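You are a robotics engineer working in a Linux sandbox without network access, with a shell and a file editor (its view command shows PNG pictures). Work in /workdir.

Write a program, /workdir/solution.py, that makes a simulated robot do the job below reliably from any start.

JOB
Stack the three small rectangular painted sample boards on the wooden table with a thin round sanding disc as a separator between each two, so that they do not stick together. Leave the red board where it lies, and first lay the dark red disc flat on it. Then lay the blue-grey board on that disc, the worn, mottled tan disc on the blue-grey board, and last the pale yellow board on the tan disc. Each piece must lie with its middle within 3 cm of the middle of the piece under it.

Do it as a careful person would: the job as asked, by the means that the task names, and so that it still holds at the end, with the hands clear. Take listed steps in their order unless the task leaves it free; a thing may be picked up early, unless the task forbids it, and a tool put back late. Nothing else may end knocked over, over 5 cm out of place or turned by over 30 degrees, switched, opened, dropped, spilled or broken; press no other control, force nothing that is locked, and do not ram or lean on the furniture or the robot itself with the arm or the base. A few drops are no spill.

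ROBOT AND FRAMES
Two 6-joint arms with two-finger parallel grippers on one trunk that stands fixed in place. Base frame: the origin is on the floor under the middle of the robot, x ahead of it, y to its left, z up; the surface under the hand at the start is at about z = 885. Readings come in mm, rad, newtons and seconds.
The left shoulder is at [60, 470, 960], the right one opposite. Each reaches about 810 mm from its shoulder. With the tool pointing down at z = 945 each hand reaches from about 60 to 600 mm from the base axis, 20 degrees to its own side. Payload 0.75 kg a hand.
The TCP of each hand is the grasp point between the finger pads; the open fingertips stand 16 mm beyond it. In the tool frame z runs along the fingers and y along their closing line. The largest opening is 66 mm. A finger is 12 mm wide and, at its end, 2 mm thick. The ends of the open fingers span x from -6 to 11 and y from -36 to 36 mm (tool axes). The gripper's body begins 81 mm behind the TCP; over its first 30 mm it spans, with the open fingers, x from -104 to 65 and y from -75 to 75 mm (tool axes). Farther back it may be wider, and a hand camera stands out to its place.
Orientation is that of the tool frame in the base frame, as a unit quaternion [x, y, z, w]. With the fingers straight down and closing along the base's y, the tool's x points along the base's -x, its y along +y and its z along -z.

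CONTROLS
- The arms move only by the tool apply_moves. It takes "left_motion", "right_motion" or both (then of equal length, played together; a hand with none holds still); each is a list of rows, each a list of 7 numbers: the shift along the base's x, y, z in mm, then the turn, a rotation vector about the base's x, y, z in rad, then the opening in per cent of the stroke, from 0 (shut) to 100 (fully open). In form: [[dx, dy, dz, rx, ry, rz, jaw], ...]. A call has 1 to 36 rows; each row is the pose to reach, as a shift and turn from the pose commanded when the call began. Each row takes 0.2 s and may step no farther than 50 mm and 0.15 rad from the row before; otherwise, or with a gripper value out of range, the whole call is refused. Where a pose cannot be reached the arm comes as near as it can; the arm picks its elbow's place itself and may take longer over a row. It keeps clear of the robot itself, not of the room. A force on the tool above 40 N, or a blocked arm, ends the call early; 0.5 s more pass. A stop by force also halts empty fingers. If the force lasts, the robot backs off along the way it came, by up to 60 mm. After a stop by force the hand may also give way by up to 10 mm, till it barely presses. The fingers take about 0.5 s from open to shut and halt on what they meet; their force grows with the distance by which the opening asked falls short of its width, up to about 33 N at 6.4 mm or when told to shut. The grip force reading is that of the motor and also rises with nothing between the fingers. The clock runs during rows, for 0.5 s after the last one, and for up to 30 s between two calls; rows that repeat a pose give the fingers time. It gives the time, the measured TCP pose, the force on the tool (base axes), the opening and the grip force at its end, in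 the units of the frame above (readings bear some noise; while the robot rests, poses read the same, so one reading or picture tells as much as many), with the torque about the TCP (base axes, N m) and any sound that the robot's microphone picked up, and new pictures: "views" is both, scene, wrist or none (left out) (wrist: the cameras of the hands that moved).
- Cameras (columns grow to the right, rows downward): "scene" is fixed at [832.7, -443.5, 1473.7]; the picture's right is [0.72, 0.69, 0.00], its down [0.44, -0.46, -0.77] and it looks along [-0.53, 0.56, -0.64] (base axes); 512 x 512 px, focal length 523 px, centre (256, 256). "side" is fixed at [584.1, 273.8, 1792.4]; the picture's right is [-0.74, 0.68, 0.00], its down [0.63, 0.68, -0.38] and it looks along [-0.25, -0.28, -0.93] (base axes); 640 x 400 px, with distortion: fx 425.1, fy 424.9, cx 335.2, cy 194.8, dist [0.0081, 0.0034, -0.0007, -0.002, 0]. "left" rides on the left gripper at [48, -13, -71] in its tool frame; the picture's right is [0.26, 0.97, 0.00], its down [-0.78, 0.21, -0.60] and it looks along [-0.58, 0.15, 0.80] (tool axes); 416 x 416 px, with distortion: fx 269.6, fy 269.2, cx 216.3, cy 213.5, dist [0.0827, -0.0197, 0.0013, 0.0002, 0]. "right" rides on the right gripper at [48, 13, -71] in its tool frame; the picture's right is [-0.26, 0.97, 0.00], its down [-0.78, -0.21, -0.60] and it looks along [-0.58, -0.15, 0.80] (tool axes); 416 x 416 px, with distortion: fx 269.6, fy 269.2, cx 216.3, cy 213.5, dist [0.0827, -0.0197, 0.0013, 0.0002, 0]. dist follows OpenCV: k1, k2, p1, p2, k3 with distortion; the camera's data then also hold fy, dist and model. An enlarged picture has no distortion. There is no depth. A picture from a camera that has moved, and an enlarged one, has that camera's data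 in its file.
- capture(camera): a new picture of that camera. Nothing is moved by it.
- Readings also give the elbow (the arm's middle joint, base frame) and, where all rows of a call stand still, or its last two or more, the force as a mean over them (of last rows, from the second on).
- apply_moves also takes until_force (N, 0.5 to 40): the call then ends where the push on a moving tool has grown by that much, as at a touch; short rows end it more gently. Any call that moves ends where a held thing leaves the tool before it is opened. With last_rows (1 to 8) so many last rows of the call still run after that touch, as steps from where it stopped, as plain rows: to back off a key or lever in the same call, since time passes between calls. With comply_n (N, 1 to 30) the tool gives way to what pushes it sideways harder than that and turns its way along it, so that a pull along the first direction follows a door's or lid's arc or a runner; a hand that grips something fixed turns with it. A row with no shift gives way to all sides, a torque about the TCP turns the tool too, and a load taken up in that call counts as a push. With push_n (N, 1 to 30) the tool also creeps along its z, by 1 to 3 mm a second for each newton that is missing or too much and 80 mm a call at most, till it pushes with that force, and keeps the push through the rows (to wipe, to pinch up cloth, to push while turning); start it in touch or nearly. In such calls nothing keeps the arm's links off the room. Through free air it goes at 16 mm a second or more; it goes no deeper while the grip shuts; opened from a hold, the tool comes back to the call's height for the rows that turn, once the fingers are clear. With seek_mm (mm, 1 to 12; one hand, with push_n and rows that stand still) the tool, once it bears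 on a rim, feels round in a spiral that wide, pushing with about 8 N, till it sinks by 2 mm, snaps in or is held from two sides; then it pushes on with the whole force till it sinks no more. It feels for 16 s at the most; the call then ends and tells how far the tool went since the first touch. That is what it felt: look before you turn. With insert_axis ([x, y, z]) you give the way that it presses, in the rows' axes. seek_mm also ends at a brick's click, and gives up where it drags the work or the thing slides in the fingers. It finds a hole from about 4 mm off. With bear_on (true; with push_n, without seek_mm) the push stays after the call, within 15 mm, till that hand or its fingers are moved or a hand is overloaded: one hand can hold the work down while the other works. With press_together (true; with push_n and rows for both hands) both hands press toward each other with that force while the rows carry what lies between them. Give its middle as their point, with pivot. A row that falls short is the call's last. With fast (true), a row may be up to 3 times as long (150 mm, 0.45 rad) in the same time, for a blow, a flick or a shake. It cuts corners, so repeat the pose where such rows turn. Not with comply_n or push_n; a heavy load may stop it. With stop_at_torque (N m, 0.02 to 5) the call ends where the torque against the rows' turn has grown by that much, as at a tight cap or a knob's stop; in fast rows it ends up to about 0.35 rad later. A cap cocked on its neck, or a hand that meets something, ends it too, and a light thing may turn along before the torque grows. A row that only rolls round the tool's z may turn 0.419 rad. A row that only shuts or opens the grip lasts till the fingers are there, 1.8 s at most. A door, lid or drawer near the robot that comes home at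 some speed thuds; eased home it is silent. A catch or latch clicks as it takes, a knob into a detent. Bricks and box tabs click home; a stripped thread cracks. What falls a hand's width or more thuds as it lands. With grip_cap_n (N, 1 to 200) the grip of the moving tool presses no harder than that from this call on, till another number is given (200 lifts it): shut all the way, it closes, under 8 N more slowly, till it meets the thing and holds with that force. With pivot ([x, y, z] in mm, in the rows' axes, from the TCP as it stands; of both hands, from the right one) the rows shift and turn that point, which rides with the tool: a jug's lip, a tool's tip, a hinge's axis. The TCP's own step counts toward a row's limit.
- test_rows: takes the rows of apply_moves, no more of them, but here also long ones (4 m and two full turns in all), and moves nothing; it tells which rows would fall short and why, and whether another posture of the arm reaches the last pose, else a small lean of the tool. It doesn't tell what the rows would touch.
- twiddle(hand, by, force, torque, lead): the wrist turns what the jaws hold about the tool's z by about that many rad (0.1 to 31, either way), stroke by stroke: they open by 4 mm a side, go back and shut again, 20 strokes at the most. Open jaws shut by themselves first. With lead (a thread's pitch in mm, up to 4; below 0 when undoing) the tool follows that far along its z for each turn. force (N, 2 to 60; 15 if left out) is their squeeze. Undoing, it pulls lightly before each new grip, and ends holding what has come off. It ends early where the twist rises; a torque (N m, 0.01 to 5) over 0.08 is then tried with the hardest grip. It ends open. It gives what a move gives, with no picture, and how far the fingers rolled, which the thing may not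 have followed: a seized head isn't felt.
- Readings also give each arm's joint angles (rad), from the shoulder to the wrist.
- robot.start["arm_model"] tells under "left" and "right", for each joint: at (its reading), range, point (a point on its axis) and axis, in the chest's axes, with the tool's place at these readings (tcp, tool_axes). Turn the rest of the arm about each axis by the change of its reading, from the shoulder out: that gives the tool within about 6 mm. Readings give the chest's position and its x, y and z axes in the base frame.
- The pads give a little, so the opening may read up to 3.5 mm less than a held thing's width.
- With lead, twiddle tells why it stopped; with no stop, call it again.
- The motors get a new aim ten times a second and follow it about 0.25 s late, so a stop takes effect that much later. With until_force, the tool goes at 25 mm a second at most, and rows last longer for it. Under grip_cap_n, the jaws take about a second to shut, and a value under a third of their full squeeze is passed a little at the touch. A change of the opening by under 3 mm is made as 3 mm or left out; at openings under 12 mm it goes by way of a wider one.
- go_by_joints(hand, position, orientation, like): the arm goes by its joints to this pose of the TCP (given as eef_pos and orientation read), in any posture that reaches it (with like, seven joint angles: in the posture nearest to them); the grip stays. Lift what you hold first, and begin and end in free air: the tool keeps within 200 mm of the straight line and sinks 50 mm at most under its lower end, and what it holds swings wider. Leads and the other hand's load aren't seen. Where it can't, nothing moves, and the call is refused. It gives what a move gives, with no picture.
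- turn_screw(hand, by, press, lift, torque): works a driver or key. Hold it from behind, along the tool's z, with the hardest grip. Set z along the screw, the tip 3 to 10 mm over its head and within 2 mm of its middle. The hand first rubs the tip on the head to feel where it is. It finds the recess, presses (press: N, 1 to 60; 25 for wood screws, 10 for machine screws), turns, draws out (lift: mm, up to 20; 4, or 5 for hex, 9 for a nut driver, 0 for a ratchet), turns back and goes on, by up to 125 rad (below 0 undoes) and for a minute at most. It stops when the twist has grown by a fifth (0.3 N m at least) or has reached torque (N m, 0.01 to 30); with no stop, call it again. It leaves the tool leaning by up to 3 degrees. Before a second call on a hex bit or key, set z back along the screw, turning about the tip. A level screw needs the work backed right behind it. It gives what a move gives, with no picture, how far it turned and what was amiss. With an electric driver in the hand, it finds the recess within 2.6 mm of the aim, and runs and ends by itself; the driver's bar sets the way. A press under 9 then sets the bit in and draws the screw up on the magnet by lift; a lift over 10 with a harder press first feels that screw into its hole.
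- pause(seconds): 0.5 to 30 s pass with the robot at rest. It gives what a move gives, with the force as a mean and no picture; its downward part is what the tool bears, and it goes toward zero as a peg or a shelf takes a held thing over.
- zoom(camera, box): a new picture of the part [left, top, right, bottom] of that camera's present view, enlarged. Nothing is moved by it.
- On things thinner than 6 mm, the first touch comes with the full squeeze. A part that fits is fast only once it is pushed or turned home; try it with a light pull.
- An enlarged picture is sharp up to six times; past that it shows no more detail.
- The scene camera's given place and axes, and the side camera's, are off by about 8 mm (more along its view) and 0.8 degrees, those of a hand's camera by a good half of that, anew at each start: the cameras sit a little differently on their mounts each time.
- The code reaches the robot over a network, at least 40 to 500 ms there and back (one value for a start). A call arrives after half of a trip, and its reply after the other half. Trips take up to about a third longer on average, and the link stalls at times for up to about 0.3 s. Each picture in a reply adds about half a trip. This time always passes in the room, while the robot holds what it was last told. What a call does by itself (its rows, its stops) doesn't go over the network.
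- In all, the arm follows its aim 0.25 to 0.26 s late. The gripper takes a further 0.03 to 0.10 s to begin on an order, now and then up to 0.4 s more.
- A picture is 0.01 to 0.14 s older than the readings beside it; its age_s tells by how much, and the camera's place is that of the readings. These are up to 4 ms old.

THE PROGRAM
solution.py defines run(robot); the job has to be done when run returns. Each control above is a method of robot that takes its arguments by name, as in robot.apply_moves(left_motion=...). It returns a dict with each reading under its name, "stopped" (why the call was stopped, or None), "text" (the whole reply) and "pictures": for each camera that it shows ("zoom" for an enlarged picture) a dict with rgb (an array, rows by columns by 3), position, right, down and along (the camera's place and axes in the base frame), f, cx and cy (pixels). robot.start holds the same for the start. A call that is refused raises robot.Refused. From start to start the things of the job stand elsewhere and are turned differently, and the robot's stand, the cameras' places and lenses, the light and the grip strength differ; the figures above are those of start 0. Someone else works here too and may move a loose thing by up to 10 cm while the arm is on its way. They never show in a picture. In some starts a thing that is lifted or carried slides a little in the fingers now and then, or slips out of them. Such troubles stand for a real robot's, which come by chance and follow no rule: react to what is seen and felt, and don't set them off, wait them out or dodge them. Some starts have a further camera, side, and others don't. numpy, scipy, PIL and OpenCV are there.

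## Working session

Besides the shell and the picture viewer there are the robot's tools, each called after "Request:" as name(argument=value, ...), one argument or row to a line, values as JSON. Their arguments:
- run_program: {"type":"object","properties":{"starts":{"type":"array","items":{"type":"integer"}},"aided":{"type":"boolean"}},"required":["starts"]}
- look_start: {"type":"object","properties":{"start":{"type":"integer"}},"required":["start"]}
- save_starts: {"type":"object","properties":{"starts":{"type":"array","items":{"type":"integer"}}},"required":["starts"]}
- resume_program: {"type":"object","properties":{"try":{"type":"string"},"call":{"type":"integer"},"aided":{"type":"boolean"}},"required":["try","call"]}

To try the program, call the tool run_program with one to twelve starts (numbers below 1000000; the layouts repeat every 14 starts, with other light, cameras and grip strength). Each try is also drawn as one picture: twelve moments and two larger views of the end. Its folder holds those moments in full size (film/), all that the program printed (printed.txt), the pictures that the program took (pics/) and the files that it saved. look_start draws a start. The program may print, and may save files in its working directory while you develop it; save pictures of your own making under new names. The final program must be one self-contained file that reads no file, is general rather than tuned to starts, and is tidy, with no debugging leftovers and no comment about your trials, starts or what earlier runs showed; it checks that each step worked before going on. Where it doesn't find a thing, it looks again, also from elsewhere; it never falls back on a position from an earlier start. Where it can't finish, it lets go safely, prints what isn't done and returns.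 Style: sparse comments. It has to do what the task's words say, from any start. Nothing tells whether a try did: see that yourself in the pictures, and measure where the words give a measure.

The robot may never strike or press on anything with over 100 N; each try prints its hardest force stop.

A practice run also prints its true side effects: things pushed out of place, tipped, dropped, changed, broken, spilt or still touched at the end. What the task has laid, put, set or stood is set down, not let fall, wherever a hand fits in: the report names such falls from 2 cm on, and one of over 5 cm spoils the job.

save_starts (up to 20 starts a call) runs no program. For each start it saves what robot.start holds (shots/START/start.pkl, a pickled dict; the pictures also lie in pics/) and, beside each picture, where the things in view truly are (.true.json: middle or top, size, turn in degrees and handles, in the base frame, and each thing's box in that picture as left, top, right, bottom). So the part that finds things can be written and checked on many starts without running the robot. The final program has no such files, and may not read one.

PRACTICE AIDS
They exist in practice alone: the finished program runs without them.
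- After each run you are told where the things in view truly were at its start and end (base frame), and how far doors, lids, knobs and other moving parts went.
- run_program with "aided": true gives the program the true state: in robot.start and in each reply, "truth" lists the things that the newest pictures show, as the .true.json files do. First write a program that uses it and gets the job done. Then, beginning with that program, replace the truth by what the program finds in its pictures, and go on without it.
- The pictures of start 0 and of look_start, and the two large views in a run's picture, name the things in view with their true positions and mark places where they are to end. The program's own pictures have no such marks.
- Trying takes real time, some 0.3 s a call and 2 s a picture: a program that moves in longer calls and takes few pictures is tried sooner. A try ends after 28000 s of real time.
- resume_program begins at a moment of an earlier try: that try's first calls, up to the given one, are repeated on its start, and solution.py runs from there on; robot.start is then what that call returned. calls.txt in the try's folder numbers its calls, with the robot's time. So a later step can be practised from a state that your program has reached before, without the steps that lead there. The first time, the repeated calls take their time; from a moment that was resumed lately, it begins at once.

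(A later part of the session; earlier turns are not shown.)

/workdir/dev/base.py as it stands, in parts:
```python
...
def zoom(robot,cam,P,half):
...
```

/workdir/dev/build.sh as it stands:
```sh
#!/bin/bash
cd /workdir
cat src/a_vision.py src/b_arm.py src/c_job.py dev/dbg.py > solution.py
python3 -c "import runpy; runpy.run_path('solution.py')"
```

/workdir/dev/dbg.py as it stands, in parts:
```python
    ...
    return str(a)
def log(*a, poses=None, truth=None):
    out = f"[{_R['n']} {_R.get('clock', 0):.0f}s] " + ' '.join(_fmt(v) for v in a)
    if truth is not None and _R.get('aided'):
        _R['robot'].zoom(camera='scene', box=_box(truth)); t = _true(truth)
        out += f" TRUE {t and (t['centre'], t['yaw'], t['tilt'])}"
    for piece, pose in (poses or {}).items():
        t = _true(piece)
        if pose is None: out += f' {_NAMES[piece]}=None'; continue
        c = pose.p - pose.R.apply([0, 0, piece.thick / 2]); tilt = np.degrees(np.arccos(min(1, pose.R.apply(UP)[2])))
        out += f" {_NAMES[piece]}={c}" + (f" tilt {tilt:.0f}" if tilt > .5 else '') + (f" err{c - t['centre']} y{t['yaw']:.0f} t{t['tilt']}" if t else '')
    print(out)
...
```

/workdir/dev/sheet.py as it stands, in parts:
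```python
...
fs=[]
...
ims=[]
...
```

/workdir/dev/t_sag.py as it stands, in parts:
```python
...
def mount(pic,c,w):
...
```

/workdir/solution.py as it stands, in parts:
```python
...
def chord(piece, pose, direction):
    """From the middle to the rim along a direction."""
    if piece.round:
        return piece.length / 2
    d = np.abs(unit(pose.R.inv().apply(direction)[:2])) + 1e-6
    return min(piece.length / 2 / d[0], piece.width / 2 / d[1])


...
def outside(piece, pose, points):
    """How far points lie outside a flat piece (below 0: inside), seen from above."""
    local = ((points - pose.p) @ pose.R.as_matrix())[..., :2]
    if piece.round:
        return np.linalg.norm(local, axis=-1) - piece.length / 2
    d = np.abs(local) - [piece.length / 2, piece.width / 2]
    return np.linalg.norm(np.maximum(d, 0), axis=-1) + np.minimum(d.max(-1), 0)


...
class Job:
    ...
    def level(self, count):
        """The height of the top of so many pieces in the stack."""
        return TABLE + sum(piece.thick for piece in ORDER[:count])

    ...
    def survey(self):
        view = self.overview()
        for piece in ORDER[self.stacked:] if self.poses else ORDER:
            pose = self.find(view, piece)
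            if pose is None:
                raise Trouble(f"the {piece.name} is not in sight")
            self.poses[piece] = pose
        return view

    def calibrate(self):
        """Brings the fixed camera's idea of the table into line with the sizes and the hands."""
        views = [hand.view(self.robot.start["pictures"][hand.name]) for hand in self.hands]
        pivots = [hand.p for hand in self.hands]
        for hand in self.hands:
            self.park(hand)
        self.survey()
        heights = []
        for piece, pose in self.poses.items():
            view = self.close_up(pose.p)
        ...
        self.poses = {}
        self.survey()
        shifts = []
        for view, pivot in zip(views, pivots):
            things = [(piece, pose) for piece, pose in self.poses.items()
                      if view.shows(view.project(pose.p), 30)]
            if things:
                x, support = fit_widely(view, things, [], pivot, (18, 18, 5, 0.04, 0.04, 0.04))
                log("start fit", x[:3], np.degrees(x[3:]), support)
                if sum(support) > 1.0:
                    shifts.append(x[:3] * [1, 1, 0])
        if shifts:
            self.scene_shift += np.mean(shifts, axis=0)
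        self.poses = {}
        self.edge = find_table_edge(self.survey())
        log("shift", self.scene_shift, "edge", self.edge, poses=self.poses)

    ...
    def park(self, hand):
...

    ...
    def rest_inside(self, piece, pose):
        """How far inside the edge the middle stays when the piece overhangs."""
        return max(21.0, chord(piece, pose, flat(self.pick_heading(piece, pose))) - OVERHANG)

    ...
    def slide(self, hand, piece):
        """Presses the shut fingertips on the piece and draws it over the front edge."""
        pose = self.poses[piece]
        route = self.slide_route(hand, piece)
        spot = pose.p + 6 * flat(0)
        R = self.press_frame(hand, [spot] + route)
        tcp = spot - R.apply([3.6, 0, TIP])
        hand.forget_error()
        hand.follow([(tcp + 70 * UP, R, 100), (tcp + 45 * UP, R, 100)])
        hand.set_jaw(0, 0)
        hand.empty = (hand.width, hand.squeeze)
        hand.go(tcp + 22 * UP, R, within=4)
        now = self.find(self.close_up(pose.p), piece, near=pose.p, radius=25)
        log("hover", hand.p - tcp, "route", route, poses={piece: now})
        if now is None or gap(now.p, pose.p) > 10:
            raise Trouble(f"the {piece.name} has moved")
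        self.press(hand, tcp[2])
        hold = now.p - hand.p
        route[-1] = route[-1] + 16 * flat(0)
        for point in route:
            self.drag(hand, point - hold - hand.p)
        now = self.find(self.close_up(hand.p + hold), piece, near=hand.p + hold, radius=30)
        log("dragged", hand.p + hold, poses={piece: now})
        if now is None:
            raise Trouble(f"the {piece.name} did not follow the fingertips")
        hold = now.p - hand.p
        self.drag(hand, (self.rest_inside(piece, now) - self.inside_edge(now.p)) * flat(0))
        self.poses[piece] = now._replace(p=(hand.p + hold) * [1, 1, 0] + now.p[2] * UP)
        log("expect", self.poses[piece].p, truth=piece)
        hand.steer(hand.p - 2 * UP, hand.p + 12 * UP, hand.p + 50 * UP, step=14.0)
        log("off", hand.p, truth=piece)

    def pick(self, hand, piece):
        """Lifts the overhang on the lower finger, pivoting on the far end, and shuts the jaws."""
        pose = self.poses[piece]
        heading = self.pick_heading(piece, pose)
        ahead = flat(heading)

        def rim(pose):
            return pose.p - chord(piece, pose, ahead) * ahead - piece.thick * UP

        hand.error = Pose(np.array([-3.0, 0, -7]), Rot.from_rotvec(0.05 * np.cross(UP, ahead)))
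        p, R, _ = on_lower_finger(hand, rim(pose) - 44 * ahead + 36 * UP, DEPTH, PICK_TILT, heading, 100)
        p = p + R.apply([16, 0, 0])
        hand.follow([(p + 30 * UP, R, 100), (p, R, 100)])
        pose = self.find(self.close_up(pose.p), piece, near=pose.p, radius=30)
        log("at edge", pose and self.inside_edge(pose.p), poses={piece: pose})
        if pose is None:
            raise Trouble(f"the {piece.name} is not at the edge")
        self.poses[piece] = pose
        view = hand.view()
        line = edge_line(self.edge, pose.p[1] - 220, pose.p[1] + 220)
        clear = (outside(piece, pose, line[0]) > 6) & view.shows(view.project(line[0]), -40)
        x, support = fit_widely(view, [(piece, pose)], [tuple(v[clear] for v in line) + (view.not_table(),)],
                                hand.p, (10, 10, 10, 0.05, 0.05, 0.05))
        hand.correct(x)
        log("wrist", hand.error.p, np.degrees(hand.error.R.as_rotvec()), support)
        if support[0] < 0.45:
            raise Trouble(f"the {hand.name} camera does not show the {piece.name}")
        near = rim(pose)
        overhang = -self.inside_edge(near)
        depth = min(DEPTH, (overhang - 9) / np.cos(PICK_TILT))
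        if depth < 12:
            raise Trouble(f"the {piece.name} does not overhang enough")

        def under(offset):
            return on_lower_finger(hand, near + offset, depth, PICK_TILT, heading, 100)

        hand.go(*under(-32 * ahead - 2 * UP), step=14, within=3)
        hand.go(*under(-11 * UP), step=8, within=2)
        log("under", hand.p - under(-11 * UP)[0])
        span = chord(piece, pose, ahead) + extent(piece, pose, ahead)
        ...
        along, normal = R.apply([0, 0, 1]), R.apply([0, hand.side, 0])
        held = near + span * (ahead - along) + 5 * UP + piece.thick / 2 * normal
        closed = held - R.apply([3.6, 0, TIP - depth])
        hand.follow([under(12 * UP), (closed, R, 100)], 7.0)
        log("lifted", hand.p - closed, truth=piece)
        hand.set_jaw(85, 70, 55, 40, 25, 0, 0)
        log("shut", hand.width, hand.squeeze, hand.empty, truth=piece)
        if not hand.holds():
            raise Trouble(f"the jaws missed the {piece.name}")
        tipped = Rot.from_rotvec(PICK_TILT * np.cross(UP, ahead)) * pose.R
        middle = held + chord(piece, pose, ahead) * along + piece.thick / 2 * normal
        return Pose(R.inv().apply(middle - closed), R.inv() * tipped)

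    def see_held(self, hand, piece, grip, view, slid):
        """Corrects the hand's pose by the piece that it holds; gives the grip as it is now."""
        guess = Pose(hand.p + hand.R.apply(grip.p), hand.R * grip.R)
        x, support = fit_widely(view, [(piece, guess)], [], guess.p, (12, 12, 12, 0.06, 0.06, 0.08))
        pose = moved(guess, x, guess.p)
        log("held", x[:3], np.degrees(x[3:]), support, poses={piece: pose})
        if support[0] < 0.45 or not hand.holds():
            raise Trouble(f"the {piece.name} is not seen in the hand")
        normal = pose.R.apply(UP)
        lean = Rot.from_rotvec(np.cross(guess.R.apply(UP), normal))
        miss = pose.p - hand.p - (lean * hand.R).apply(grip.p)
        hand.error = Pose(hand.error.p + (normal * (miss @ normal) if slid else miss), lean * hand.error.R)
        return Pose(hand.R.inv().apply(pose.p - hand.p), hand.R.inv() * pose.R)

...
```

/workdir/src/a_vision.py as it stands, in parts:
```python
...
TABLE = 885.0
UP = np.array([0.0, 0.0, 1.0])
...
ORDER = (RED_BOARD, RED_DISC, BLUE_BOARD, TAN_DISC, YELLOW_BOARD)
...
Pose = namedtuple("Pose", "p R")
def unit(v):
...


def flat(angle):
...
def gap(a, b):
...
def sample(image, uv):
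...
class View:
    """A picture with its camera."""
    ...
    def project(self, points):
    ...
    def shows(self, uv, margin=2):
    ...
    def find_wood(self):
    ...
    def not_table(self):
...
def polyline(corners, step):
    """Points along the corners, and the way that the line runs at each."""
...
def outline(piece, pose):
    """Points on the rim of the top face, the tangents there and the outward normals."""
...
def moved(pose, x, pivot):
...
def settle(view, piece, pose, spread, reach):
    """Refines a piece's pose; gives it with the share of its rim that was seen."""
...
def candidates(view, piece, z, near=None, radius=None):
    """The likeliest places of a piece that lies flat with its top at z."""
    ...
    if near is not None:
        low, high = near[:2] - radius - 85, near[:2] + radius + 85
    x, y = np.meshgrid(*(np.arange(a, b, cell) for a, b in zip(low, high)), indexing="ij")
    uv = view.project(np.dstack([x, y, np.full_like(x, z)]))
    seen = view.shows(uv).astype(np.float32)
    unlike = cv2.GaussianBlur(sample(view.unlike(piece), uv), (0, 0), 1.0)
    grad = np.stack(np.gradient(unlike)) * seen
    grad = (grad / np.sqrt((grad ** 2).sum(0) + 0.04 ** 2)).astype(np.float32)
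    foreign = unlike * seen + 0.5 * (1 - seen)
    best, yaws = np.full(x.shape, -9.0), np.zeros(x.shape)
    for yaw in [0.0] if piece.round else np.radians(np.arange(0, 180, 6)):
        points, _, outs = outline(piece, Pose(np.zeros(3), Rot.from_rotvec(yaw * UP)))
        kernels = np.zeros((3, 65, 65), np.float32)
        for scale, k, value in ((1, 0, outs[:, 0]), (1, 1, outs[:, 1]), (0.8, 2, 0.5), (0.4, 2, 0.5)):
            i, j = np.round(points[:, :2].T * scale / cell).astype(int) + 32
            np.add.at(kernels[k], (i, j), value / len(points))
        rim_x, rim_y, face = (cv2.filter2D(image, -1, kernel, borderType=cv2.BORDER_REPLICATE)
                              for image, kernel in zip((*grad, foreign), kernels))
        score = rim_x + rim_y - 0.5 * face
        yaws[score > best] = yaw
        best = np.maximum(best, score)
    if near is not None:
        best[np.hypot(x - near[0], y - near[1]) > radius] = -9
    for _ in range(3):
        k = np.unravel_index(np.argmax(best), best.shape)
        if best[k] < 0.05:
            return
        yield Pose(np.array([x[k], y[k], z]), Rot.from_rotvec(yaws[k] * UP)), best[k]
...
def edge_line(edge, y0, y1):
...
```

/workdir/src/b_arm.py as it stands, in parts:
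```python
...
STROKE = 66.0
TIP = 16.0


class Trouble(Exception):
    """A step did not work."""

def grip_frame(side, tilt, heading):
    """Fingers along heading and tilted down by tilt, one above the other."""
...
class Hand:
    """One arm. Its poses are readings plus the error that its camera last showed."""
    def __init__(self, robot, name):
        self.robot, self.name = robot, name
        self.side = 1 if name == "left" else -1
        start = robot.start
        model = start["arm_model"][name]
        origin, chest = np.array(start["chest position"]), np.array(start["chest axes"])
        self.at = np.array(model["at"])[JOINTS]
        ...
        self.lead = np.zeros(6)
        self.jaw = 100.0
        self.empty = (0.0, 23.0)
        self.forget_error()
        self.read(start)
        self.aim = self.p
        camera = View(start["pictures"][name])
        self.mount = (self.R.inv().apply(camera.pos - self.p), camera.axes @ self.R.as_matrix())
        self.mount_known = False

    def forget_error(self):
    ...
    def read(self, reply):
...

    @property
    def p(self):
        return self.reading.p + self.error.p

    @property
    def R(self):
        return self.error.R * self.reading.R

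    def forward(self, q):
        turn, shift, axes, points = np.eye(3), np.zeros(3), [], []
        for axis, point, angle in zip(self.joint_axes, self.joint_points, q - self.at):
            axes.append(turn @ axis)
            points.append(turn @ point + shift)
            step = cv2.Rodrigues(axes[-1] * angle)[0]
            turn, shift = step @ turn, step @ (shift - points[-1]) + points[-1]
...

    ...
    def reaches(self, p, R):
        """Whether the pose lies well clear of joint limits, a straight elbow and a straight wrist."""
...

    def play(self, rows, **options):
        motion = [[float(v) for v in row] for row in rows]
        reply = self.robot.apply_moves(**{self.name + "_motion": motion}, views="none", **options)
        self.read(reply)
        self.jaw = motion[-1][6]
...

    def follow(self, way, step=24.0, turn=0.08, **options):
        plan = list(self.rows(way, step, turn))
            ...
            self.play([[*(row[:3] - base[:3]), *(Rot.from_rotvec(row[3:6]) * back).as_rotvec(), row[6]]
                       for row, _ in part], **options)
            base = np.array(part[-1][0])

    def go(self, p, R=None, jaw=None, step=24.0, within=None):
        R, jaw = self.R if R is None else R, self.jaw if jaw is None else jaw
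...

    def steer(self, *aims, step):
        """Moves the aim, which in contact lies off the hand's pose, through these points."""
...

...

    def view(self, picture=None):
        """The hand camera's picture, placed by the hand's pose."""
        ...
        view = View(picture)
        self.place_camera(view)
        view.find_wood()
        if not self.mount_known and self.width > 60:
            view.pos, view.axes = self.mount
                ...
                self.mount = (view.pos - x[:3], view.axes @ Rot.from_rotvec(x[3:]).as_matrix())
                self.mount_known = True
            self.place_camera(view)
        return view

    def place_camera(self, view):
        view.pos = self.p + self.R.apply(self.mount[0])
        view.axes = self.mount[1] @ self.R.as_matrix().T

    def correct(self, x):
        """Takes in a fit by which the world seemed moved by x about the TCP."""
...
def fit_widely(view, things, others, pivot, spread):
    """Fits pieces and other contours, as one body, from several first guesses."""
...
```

```bash
cd /workdir && ls runs/009_start0/pics | grep zoom.png | tr '\n' ' '; S=400 C=4 python3 dev/sheet.py 009 '03[5-9]_zoom' '04*_zoom' '05*_zoom' '06[0-8]_zoom'
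```

```text
005_zoom.png 006_zoom.png 007_zoom.png 008_zoom.png 009_zoom.png 016_zoom.png 024_zoom.png 026_zoom.png 028_zoom.png 031_zoom.png 038_zoom.png 040_zoom.png 042_zoom.png 047_zoom.png 051_zoom.png 053_zoom.png 055_zoom.png 058_zoom.png 060_zoom.png 062_zoom.png 064_zoom.png 067_zoom.png 069_zoom.png 071_zoom.png 073_zoom.png 077_zoom.png 082_zoom.png 094_zoom.png 097_zoom.png 099_zoom.png 101_zoom.png 
```

View /workdir/view/a.png

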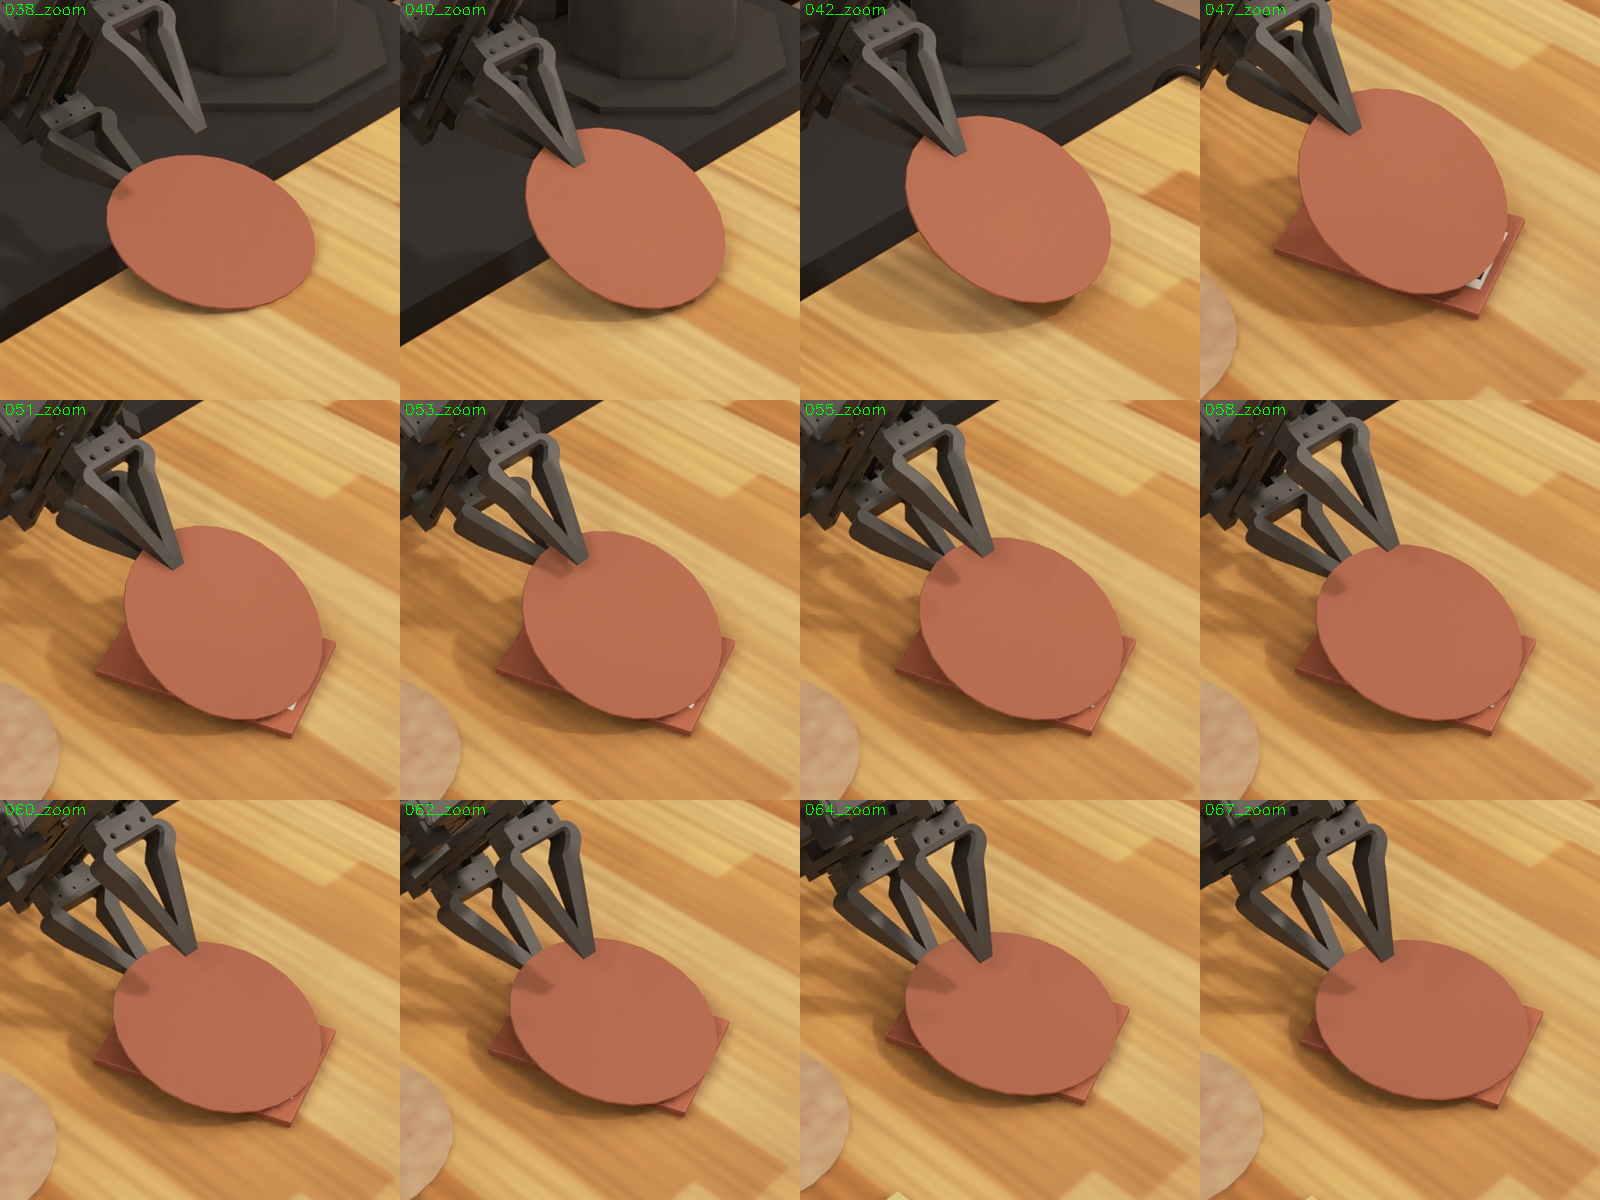

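```bash
cd /workdir && cat > src/c_job.py <<'EOF'


OVERHANG = 43.0
DEPTH = 33.0
PRESS_FORCE = 8.0
ALLOWED = 26.0
TRIES = 7
PRESS_TILT, GRIP_TILT, LEAVE_TILT = np.radians([65, 28, 45])
INWARD = flat(0)


def chord(piece, pose, direction):
    """From the middle to the rim along a direction."""
    if piece.round:
        return piece.length / 2
    d = np.abs(unit(pose.R.inv().apply(direction)[:2])) + 1e-6
    return min(piece.length / 2 / d[0], piece.width / 2 / d[1])


def extent(piece, pose, direction):
    return float(((outline(piece, pose)[0] - pose.p) @ direction).max())


def outside(piece, pose, points):
    """How far points lie outside a flat piece (below 0: inside), seen from above."""
    local = ((points - pose.p) @ pose.R.as_matrix())[..., :2]
    if piece.round:
        return np.linalg.norm(local, axis=-1) - piece.length / 2
    d = np.abs(local) - [piece.length / 2, piece.width / 2]
    return np.linalg.norm(np.maximum(d, 0), axis=-1) + np.minimum(d.max(-1), 0)


def level(count):
    """The height of the top of so many pieces in the stack."""
    return TABLE + sum(piece.thick for piece in ORDER[:count])


def find(view, piece, z, near=None, radius=None):
    for guess, score in candidates(view, piece, z, near, radius):
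        if score < 0.4:
            break
        scale = view.focal[0] / np.linalg.norm(guess.p - view.pos)
        pose, support = settle(view, piece, guess, (6, 6, 0, 0, 0, 0.08), max(5, 6 * scale))
        log("   find", piece.name, float(score), support)
        if score > 0.62 or support > 0.5:
            return pose
    return None


class Job:
    def __init__(self, robot):
        self.robot = robot
        self.hands = [Hand(robot, "left"), Hand(robot, "right")]
        self.scene_shift = np.zeros(3)
        self.scene = None
        self.edge = None
        self.poses = {}
        self.stacked = 1

    # Seeing

    def overview(self):
        self.scene = View(self.robot.capture(camera="scene")["pictures"]["scene"])
        self.scene.pos += self.scene_shift
        self.scene.find_wood()

    def close_up(self, *points, margin=115.0):
        scene = self.scene
        uv = scene.project(np.array(points))
        half = margin * scene.focal[0] / ((points[0] - scene.pos) @ scene.axes[2])
        size = min(np.ptp(uv, axis=0).max() + 2 * half, scene.size.min())
        corner = np.clip((uv.min(0) + uv.max(0) - size) / 2, 0, scene.size - size)
        box = [int(v) for v in (*corner, *(corner + size))]
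        view = View(self.robot.zoom(camera="scene", box=box)["pictures"]["zoom"])
        view.pos += self.scene_shift
        view.wood = scene.wood
        return view

    def views(self):
        """The last overview, then a new one, the side camera and each hand's from above."""
        yield self.scene
        yield self.close_up(np.array([450.0, 50, TABLE]), margin=360)
        if "side" in self.robot.start["pictures"]:
            view = View(self.robot.capture(camera="side")["pictures"]["side"])
            view.find_wood()
            yield view
        for hand in self.hands:
            hand.go(np.array([340.0, 290 * hand.side, 1130]), grip_frame(hand.side, PRESS_TILT, 0), 100)
            view = hand.view()
            hand.park()
            yield view

    def search(self, piece, z):
        return next(filter(None, (find(view, piece, z) for view in self.views())), None)

    def look(self, piece, near, radius, hand=None):
        """Finds a piece close to a point, failing that with the hand's camera."""
        pose = find(self.close_up(near, margin=85 + radius), piece, near[2], near, radius)
        if pose is None and hand is not None:
            pose = find(hand.view(), piece, near[2], near, radius)
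            log("   wrist look", poses={piece: pose})
        return pose

    def calibrate(self):
        """Brings the fixed camera's idea of the table into line with the sizes and the hands."""
        starts = [(hand.view(self.robot.start["pictures"][hand.name]), hand.p) for hand in self.hands]
        for hand in self.hands:
            hand.park()
        self.overview()

        def in_sight():
            found = ((piece, find(self.scene, piece, TABLE + piece.thick)) for piece in ORDER)
            return [(piece, pose) for piece, pose in found if pose is not None]

        heights, shifts = [], []
        for piece, pose in in_sight():
            loose, support = settle(self.close_up(pose.p), piece, pose, (30, 30, 30, 0.06, 0.06, 0.08), 16)
            log("height", piece.name, pose.p[2] - loose.p[2], support)
            if support > 0.6:
                heights.append(pose.p[2] - loose.p[2])
        self.scene_shift = np.median(heights or [0]) * UP
        self.scene.pos += self.scene_shift
        things = in_sight()
        for view, pivot in starts:
            shown = [(piece, pose) for piece, pose in things if view.shows(view.project(pose.p), 30)]
            if shown:
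                x, support = fit_widely(view, shown, [], pivot, (18, 18, 5, 0.04, 0.04, 0.04))
                log("start fit", x[:3], np.degrees(x[3:]), support)
                if sum(support) > 1.0:
                    shifts.append(x[:3] * [1, 1, 0])
        if shifts:
            self.scene_shift += np.mean(shifts, axis=0)
        self.overview()
        self.edge = next(filter(None, map(find_table_edge, self.views())), None)
        log("shift", self.scene_shift, "edge", self.edge)
        if self.edge is None:
            raise Trouble("the table's front edge is not in sight")

    def inside_edge(self, point):
        return point[0] - self.edge[0] - self.edge[1] * point[1]

    def review(self):
        """Finds the loose pieces and the top of the stack, and counts what is stacked."""
        self.overview()
        for piece in ORDER[self.stacked:]:
            pose = self.search(piece, TABLE + piece.thick)
            if pose is not None:
                self.poses[piece] = pose
            else:
                self.poses.pop(piece, None)
        top, piece = ORDER[self.stacked - 1:self.stacked + 1]
        if top in self.poses and piece in self.poses and gap(self.poses[top].p, self.poses[piece].p) < 75:
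            pose = self.look(piece, np.array([*self.poses[piece].p[:2], level(self.stacked + 1)]), 30)
            log("laid", pose and pose.p - self.poses[top].p, poses={piece: pose})
            if pose is not None and gap(pose.p, self.poses[top].p) < ALLOWED:
                self.poses[piece] = pose
                self.stacked += 1
            return
        pose = self.search(top, level(self.stacked))
        if pose is None:
            raise Trouble(f"the {top.name} is not in sight")
        self.move_stack(pose)
        log("review", poses=self.poses)

    def move_stack(self, pose):
        top = ORDER[self.stacked - 1]
        for piece in ORDER[:self.stacked - 1]:
            self.poses[piece] = self.poses[piece]._replace(p=self.poses[piece].p + pose.p - self.poses[top].p)
        self.poses[top] = pose

    # Sliding

    def pick_heading(self, piece, pose):
        normal = -np.arctan(self.edge[1])
        if piece.round:
            return normal
        x = pose.R.apply([1, 0, 0])
        skew = (np.arctan2(x[1], x[0]) - normal + np.pi / 4) % (np.pi / 2) - np.pi / 4
        return normal + np.clip(skew, -0.25, 0.25)

    def rest_inside(self, piece, pose):
        """How far inside the edge the middle stays when the piece overhangs."""
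        return max(20.0, chord(piece, pose, flat(self.pick_heading(piece, pose))) - OVERHANG)

    def slide_route(self, hand, piece):
        pose = self.poses[piece]
        rim = outline(piece, pose)[0][::2] - pose.p
        others = [(other, where) for other, where in self.poses.items() if other != piece]

        def cost(route):
            path = polyline(np.array([pose.p] + route), 12.0)[0]
            length = np.cumsum(np.linalg.norm(np.diff(path, axis=0, prepend=[pose.p]), axis=1))
            squeeze = 0.0
            for other, where in others:
                now = outside(other, where, pose.p + rim).min()
                room = outside(other, where, path[:, None] + rim).min(axis=1)
                squeeze += np.maximum(np.minimum(20, now + 0.2 * length - 2) - room, 0).sum()
            return length[-1] + 0.35 * abs(hand.side * route[-1][1] - 190) + 12 * squeeze, squeeze

        inside = self.rest_inside(piece, pose)
        goals = [np.array([self.edge[0] + self.edge[1] * y + inside, y, pose.p[2]])
                 for y in hand.side * np.arange(0.0, 301, 15)]
        routes = [[goal] for goal in goals]
        best = min(routes, key=cost)
        if cost(best)[1] > 3:
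            vias = [pose.p + r * flat(a) for r in (45, 90, 150) for a in np.arange(0, 6.28, np.pi / 6)]
            routes += [[via, goal] for via in vias for goal in goals[::2]
                       if self.inside_edge(via) > 40 and -260 < via[1] < 360]
            best = min(routes, key=cost)
        return best

    def slide(self, hand, piece):
        """Presses the shut fingertips on the piece and draws it over the front edge."""
        pose = self.poses[piece]
        route = self.slide_route(hand, piece)
        spot = pose.p + max(6, 26 - self.inside_edge(pose.p)) * INWARD
        R = hand.press_frame([spot] + route)
        tcp = spot - R.apply([3.6, 0, TIP])
        hand.follow([(tcp + 70 * UP, R, 100), (tcp + 45 * UP, R, 100)])
        hand.shut_empty()
        hand.go(tcp + 22 * UP, R, within=4)
        now = self.look(piece, pose.p, 25, hand)
        log("hover", hand.p - tcp, "route", route, poses={piece: now})
        if now is None or gap(now.p, pose.p) > 14:
            raise Trouble(f"the {piece.name} has moved")
        hand.press(tcp[2])
        hold = (pose.p - hand.p) * [1, 1, 0]
        for point in route[:-1] + [route[-1] + 20 * INWARD]:
            if point is not route[-1] or self.inside_edge(pose.p) > self.inside_edge(point):
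                hand.drag(point - hold)
        expected = np.array([*(hand.p + hold)[:2], pose.p[2]])
        now = self.look(piece, expected, 30, hand)
        log("dragged", expected, poses={piece: now})
        if now is None:
            raise Trouble(f"the {piece.name} did not follow the fingertips")
        rest = (self.rest_inside(piece, now) - self.inside_edge(now.p)) * INWARD
        hand.drag(hand.p + rest)
        hand.let_up()
        self.poses[piece] = now._replace(p=now.p + rest)

    # Picking and laying

    def pick(self, hand, piece):
        """Lifts the overhang on the lower finger, pivoting on the far end, and shuts the jaws."""
        pose = self.poses[piece]
        heading = self.pick_heading(piece, pose)
        ahead = flat(heading)

        def near_end(pose):
            return pose.p - chord(piece, pose, ahead) * ahead - piece.thick * UP

        hand.error = Pose(np.array([-3.0, 0, -7]), Rot.from_rotvec(0.05 * np.cross(UP, ahead)))
        p, R, _ = hand.on_lower_finger(near_end(pose) - 48 * ahead + 38 * UP, DEPTH, GRIP_TILT, heading, 100)
        p = p + R.apply([16, 0, 0])
        hand.follow([(p + 30 * UP, R, 100), (p, R, 100)])
        pose = self.look(piece, pose.p, 30)
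        log("at edge", pose and self.inside_edge(pose.p), poses={piece: pose})
        if pose is None:
            raise Trouble(f"the {piece.name} is not at the edge")
        near = near_end(pose)
        depth = min(DEPTH, (-self.inside_edge(near) - 9) / np.cos(GRIP_TILT))
        if depth < 0.6 * DEPTH and self.inside_edge(pose.p) > self.rest_inside(piece, pose) + 6:
            raise Trouble(f"the {piece.name} does not overhang enough")
        view = hand.view()
        line = edge_line(self.edge, pose.p[1] - 220, pose.p[1] + 220)
        clear = (outside(piece, pose, line[0]) > 6) & view.shows(view.project(line[0]), -40)
        x, support = fit_widely(view, [(piece, pose)], [tuple(v[clear] for v in line) + (view.not_table(),)],
                                hand.p, (10, 10, 10, 0.05, 0.05, 0.05))
        hand.correct(x)
        log("wrist", hand.error.p, np.degrees(hand.error.R.as_rotvec()), support)
        if support[0] < 0.45:
            raise Trouble(f"the {hand.name} camera does not show the {piece.name}")

        def under(forward, height, jaw=100):
            return hand.on_lower_finger(near + forward * ahead + height * UP, depth, GRIP_TILT, heading, jaw)

        hand.go(*under(-depth - 6, -2), step=14, within=3)
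        hand.way_out = [under(-depth - 6, -2)]
        hand.go(*under(0, -11), step=8, within=2)
        hand.way_out.insert(0, under(0, -11))
        span = chord(piece, pose, ahead) + extent(piece, pose, ahead)
        height = span * np.sin(GRIP_TILT) + 5 - (STROKE - piece.thick) / 2 * np.cos(GRIP_TILT)
        hand.follow([under(2, 10), under(span - np.sqrt(span ** 2 - height ** 2) + 2, height)], 7.0)
        log("lifted", truth=piece)
        hand.set_jaw(85, 70, 55, 40, 25, 0, 0)
        hand.way_out = []
        log("shut", hand.width, hand.squeeze, hand.empty, "depth", depth, truth=piece)
        if not hand.holds():
            raise Trouble(f"the jaws missed the {piece.name}")
        tipped = Rot.from_rotvec(GRIP_TILT * np.cross(UP, ahead)) * pose.R
        middle = [3.6, hand.side * piece.thick / 2, TIP - depth + chord(piece, pose, ahead)]
        hand.grip = Pose(np.array(middle), R.inv() * tipped)

    def see_held(self, hand, piece, view, slid=False):
        """Corrects the hand's pose and its grip by the piece that it holds."""
        guess = hand.held
        x, support = fit_widely(view, [(piece, guess)], [], guess.p, (12, 12, 12, 0.06, 0.06, 0.08))
        pose = moved(guess, x, guess.p)
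        log("held", x[:3], np.degrees(x[3:]), support, hand.width, hand.squeeze, poses={piece: pose})
        if not hand.holds():
            raise Trouble(f"the {piece.name} has slipped out")
        if support[0] < 0.45:
            raise Trouble(f"the {piece.name} is not seen in the hand")
        normal = pose.R.apply(UP)
        lean = Rot.from_rotvec(np.cross(guess.R.apply(UP), normal))
        miss = pose.p - hand.p - (lean * hand.R).apply(hand.grip.p)
        hand.error = Pose(hand.error.p + (normal * (miss @ normal) if slid else miss), lean * hand.error.R)
        hand.grip = Pose(hand.R.inv().apply(pose.p - hand.p), hand.R.inv() * pose.R)

    def floor(self, points):
        """The height of the table or the stack under each point."""
        heights = np.full(len(points), TABLE)
        for piece in ORDER[:self.stacked]:
            heights[outside(piece, self.poses[piece], points) < 0] = self.poses[piece].p[2]
        return heights

    def above(self, hand, piece, target, heading, height=None):
        """The hand's pose from which the piece tips down on to the target.

        Its far end is so high above the target, or else it just touches what is under it.
        """
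        R = grip_frame(hand.side, GRIP_TILT, heading)
        middle = target + extent(piece, hand.grip, UP) * (1 - np.cos(GRIP_TILT)) * flat(heading)
        rim = outline(piece, Pose(np.zeros(3), R * hand.grip.R))[0]
        face = middle + np.vstack([k * rim for k in np.linspace(1, 0.5, 16)])
        rise = ((self.floor(face) if height is None else target[2] + height) - face[:, 2]).max()
        return middle + rise * UP + R.apply([0, hand.side * piece.thick, 0] - hand.grip.p), R

    def lay_heading(self, hand, piece, target):
        for heading in -hand.side * np.radians([0, 12, 24, 36, 48]):
            leave = hand.on_lower_finger(target - 62 * flat(heading) + 25 * UP, DEPTH, LEAVE_TILT, heading, 70)
            if hand.reaches(*self.above(hand, piece, target, heading, 15)) and hand.reaches(*leave[:2]):
                return heading
        raise Trouble(f"the {hand.name} hand cannot reach the stack")

    def carry(self, hand, piece):
        """Brings the piece over the stack, looking at both on the way. Gives the heading."""
        top = ORDER[self.stacked - 1]
        hand.follow([(hand.p + 12 * UP + 6 * INWARD, hand.R, 0), (hand.p + 14 * UP + 25 * INWARD, hand.R, 0)], 10.0)
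        self.see_held(hand, piece, self.close_up(hand.held.p), slid=True)
        for _ in range(3):
            target = self.poses[top].p
            heading = self.lay_heading(hand, piece, target)
            p, R = self.above(hand, piece, target - 70 * flat(heading), heading, 14)
            hand.follow([(hand.p + max(0, p[2] - hand.p[2]) * UP, hand.R, 0), (p, R, 0)], 18.0)
            pose = self.look(top, target, 20) or self.look(top, target, 115)
            log("target", poses={top: pose})
            if pose is None:
                raise Trouble(f"the {top.name} is not in sight")
            self.move_stack(pose)
            if gap(pose.p, target) < 15:
                break
        hand.go(*self.above(hand, piece, pose.p - 4 * flat(heading), heading, 14), step=14, within=4)
        self.see_held(hand, piece, self.close_up(hand.held.p))
        return heading

    def lay(self, hand, piece, target, heading):
        """Sets the far end down, opens, and lowers the near end on the lower finger."""
        ahead = flat(heading)
        p, R = self.above(hand, piece, target - 4 * ahead, heading)
        hand.go(p + 6 * UP, R, step=6, within=2.5)
        hand.go(p - 1.5 * UP, R, step=4)
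        log("down", np.degrees(heading), hand.p - p, truth=piece)
        half = chord(piece, hand.grip, UP)
        depth = float(np.clip(TIP - hand.grip.p[2] + half, 8, 45))
        hand.set_jaw(22, 34, 46, 58, 70)
        hand.grip = None
        log("opened", "depth", depth, truth=piece)
        start = hand.p + hand.R.apply(hand.lower_finger(depth, 70))
        end = target - (half - 3) * ahead + (8 + depth * np.sin(LEAVE_TILT)) * UP
        way = [hand.on_lower_finger(start + share * (end - start), depth,
                                    GRIP_TILT + share * (LEAVE_TILT - GRIP_TILT), heading, 70)
               for share in (1 / 3, 2 / 3, 1)]
        p, R, _ = way[-1]
        hand.way_out = [(p - (depth + 25) * ahead + 12 * UP, R, 70)]
        hand.follow(way, 6.0, 0.04)
        log("low", hand.p - p, truth=piece)
        hand.follow([(p - (depth + 12) * ahead, R, 70)], 4.0)
        hand.follow([(p - (depth + 26) * ahead + 14 * UP, R, 70), (p - (depth + 33) * ahead + 60 * UP, R, 70)], 14.0)
        hand.way_out = []

    def put_aside(self, hand, piece):
        """Lays what the hand holds on the nearest clear patch of the table."""
        here = hand.held.p
        spots = [np.array([self.edge[0] + x, hand.side * y, TABLE])
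                 for x in range(70, 200, 20) for y in range(0, 300, 20)]

        def cost(spot):
            room = min(outside(other, pose, spot) for other, pose in self.poses.items() if other != piece)
            return gap(spot, here) + 20 * max(0, 85 - room)

        spot = min(spots, key=cost)
        heading = self.lay_heading(hand, piece, spot)
        hand.go(*self.above(hand, piece, spot, heading, level(self.stacked) - TABLE + 14), step=14)
        self.lay(hand, piece, spot, heading)

    def stack(self, piece):
        pose = self.poses[piece]
        hand = self.hands[0 if pose.p[1] > 40 else 1]
        try:
            if not (self.inside_edge(pose.p) < self.rest_inside(piece, pose) + 6 and -45 < hand.side * pose.p[1] < 320):
                self.slide(hand, piece)
            self.pick(hand, piece)
            heading = self.carry(hand, piece)
            self.lay(hand, piece, self.poses[ORDER[self.stacked - 1]].p, heading)
        except Trouble as trouble:
            print(f"While at the {piece.name}: {trouble}.")
            if hand.grip is not None and hand.holds():
                self.put_aside(hand, piece)
        finally:
            hand.withdraw()

    def work(self):
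        self.calibrate()
        self.review()
        tries = dict.fromkeys(ORDER, 0)
        while self.stacked < len(ORDER):
            piece = ORDER[self.stacked]
            if piece not in self.poses:
                raise Trouble(f"the {piece.name} is not in sight")
            if tries[piece] == TRIES:
                raise Trouble(f"the {piece.name} could not be laid in {TRIES} tries")
            tries[piece] += 1
            self.stack(piece)
            self.review()


def run(robot):
    job = Job(robot)
    try:
        job.work()
        print("All five pieces are stacked.")
    except Trouble as trouble:
        print(f"Stopped: {trouble}. Not stacked: {', '.join(piece.name for piece in ORDER[job.stacked:])}.")
EOF
python3 - <<'EOF'
b=open('/workdir/src/b_arm.py').read()
b=b.replace("TIP = 16.0\n","TIP = 16.0\nPRESS_FORCE = 8.0\nSTIFFNESS = 1.5\nPRESS_TILT, GRIP_TILT, LEAVE_TILT = np.radians([65, 28, 45])\n")
b=b.replace("""        self.empty = (0.0, 23.0)
""","""        self.empty = None
        self.grip = None
        self.way_out = []
""")
b=b.replace("""        self.aim = self.p
        camera = View(start["pictures"][name])
""","""        self.aim, self.sink = self.p, 0.0
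        camera = View(start["pictures"][name])
        camera.find_wood()
        self.wood = camera.wood
""")
b=b.replace("""        self.place_camera(view)
        view.find_wood()
""","""        view.wood = self.wood
""").replace("""                self.mount_known = True
            self.place_camera(view)
        return view

    def place_camera(self, view):
        view.pos = self.p + self.R.apply(self.mount[0])
        view.axes = self.mount[1] @ self.R.as_matrix().T
""","""                self.mount_known = True
        view.pos = self.p + self.R.apply(self.mount[0])
        view.axes = self.mount[1] @ self.R.as_matrix().T
        return view
""")
b=b.replace("""    def forward(self, q):""","""    @property
    def held(self):
        return Pose(self.p + self.R.apply(self.grip.p), self.R * self.grip.R)

    def lower_finger(self, depth, jaw):
        \"\"\"The point on the lower finger's face, depth behind its tip, in tool axes.\"\"\"
        return np.array([3.6, -self.side * (jaw / 200 * STROKE + 0.05 * depth), TIP - depth])

    def on_lower_finger(self, point, depth, tilt, heading, jaw):
        \"\"\"The waypoint that puts that point of the lower finger at a given point.\"\"\"
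        R = grip_frame(self.side, tilt, heading)
        return point - R.apply(self.lower_finger(depth, jaw)), R, jaw

    def forward(self, q):""")
b=b.replace("""        reply = self.robot.apply_moves(**{self.name + "_motion": motion}, views="none", **options)
""","""        try:
            reply = self.robot.apply_moves(**{self.name + "_motion": motion}, views="none")
        except self.robot.Refused as refusal:
            raise Trouble(f"a move was refused: {refusal}") from refusal
""").replace("def play(self, rows, **options):","def play(self, rows):").replace("def follow(self, way, step=24.0, turn=0.08, **options):","def follow(self, way, step=20.0, turn=0.08):").replace("for row, _ in part], **options)","for row, _ in part])").replace("step=24.0, within","step=20.0, within")
i=b.index("    def steer(self"); j=b.index("    def view(self")
b=b[:i]+'''    def park(self):
        self.forget_error()
        self.follow([(np.array([*self.p[:2], max(self.p[2], 975)]), self.R, self.jaw),
                     (np.array([215.0, 250.0 * self.side, 1040.0]), grip_frame(self.side, PRESS_TILT, 0), 100)])

    def withdraw(self):
        """Backs out from whatever the fingers are at, and parks."""
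        way, self.way_out, self.grip = self.way_out, [], None
        if way:
            self.follow(way, 8.0)
        self.park()

    def set_jaw(self, *openings):
        self.play([[0, 0, 0, 0, 0, 0, jaw] for jaw in openings])

    def shut_empty(self):
        self.set_jaw(0, 0)
        self.empty = (self.width, self.squeeze)

    def holds(self):
        return self.width > self.empty[0] + 0.35 or self.squeeze > 1.2 * self.empty[1]

    def press_frame(self, points):
        for tilt, heading in ((65, 0), (58, -15), (52, -25), (48, -10), (75, 15)):
            R = grip_frame(self.side, np.radians(tilt), self.side * np.radians(heading))
            if all(self.reaches(point - R.apply([0, 0, TIP]), R) for point in points):
                return R
        raise Trouble(f"the {self.name} hand cannot reach {np.round(points[0])}")

    def press(self, z):
        """Lowers the fingertips, expected to touch with the TCP at z, till they stop following."""
        self.follow([(np.array([*self.p[:2], z + 9]), self.R, 0)], 5.0)
        short = 0.0
        while self.p[2] > z - 16:
            before = self.p[2]
            self.follow([(self.p - 4 * UP, self.R, 0)], 4.0)
            sunk = before - self.p[2]
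            log("press", self.p[2] - z, self.force)
            short = short + 4 - sunk if sunk < 3 else 0.0
            if short > 4.5 and sunk < 1.5:
                self.aim, self.sink = self.p - short * UP, 11.0
                return
        raise Trouble("the fingertips found nothing to press on")

    def steer(self, aims, step):
        """Moves the aim, which in contact lies off the hand's pose, through these points."""
        self.follow([(self.p + aim - self.aim, self.R, self.jaw) for aim in aims], step)
        self.aim = aims[-1]

    def drag(self, goal):
        """Draws the pressing fingertips level to a point, keeping their push about steady."""
        stages = int(np.ceil((gap(goal, self.p) - 3) / 55))
        for left in range(stages, 0, -1):
            way = (goal - self.p) * [1, 1, 0] / left
            self.steer([self.p + way + 3 * unit(way) - self.sink * UP], 12.0 if np.linalg.norm(way) > 30 else 6.0)
            log("drag", self.p, "strain", self.aim - self.p, self.force)
            self.sink = np.clip(self.sink + np.clip(0.7 * (PRESS_FORCE - self.force[2]) / STIFFNESS, -5, 5), 5, 24)

    def let_up(self):
        self.steer([self.p - 0.5 * self.sink * UP, self.p + 12 * UP, self.p + 50 * UP], 14.0)

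'''+b[j:]
open('/workdir/src/b_arm.py','w').write(b)
c=open('/workdir/src/c_job.py').read()
c=c.replace("PRESS_FORCE = 8.0\n","").replace("PRESS_TILT, GRIP_TILT, LEAVE_TILT = np.radians([65, 28, 45])\n","")
c=c.replace("""        for point in route[:-1] + [route[-1] + 20 * INWARD]:
            if point is not route[-1] or self.inside_edge(pose.p) > self.inside_edge(point):
                hand.drag(point - hold)
""","""        route[-1] = route[-1] + min(20, max(0, self.inside_edge(pose.p) - self.inside_edge(route[-1]))) * INWARD
        for point in route:
            hand.drag(point - hold)
""")
open('/workdir/src/c_job.py','w').write(c)
a=open('/workdir/src/a_vision.py').read()
old=a[a.index("    foreign = unlike * seen"):a.index("        yaws[score > best] = yaw")]
new='''    # Near a known place, what the dark hand hides counts neither for nor against the piece.
    lit = seen * (sample(view.tone, uv)[..., 2] > view.wood[2] - (9 if near is None else 0.95))
    best, yaws = np.full(x.shape, -9.0), np.zeros(x.shape)
    for yaw in [0.0] if piece.round else np.radians(np.arange(0, 180, 6)):
        points, _, outs = outline(piece, Pose(np.zeros(3), Rot.from_rotvec(yaw * UP)))
        kernels = np.zeros((4, 65, 65), np.float32)
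        for scale, k, value in ((1, 0, outs[:, 0]), (1, 1, outs[:, 1]), (0.8, 2, 0.5), (0.4, 2, 0.5), (0.9, 3, 1)):
            i, j = np.round(points[:, :2].T * scale / cell).astype(int) + 32
            np.add.at(kernels[k], (i, j), value / len(points))
        rim_x, rim_y, face, shown = (cv2.filter2D(image, -1, kernel, borderType=cv2.BORDER_REPLICATE)
                                     for image, kernel in zip((*grad, unlike * lit, lit), kernels))
        score = (rim_x + rim_y - 0.5 * face) / np.maximum(0.15 + 0.85 * shown, 0.5)
'''
a=a.replace(old,new)
open('/workdir/src/a_vision.py','w').write(a)
EOF
sed -i 's/^def log(\*a, poses=None, truth=None):/_DEEP = False\ndef log(*a, poses=None, truth=None):/; s/if truth is not None and _R.get(.aided.):/if truth is not None and _R.get("aided") and _DEEP:/' dev/dbg.py
bash dev/build.sh && cat dev/t_find.py
```

```text
import sys,time; sys.path[:0]=['dev','src']
from lib import load,truth
from a_vision import *
np.set_printoptions(precision=1,suppress=True,linewidth=200)
N=dict(zip(ORDER,['brick sample board','new sanding disc','slate sample board','used sanding disc','straw sample board']))
for s in map(int,sys.argv[1:]):
    d=load(s); T=truth(s)
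    for c in ('scene',):
        v=View(d['pictures'][c]); v.find_wood(); out=[]; E=[]; t=time.time()
        for pc in ORDER:
            C=list(candidates(v,pc,TABLE+pc.thick))
            po,sup=settle(v,pc,C[0][0],(10,10,15,0,0,.1),5)
            po2,sup=settle(v,pc,C[0][0],(10,10,0,0,0,.1),5)
            e=po2.p[:2]-T[N[pc]]['centre'][:2]; E.append(e)
            out.append(f"{C[0][1]:.2f}/{C[1][1] if len(C)>1 else 0:.2f} s{sup:.2f} {e} z{po.p[2]-po2.p[2]:.0f}")
        e=find_table_edge(v)
        print(s,' | '.join(out),f'edge {e[0]:.0f} {e[1]:.3f} {time.time()-t:.1f}s')
```

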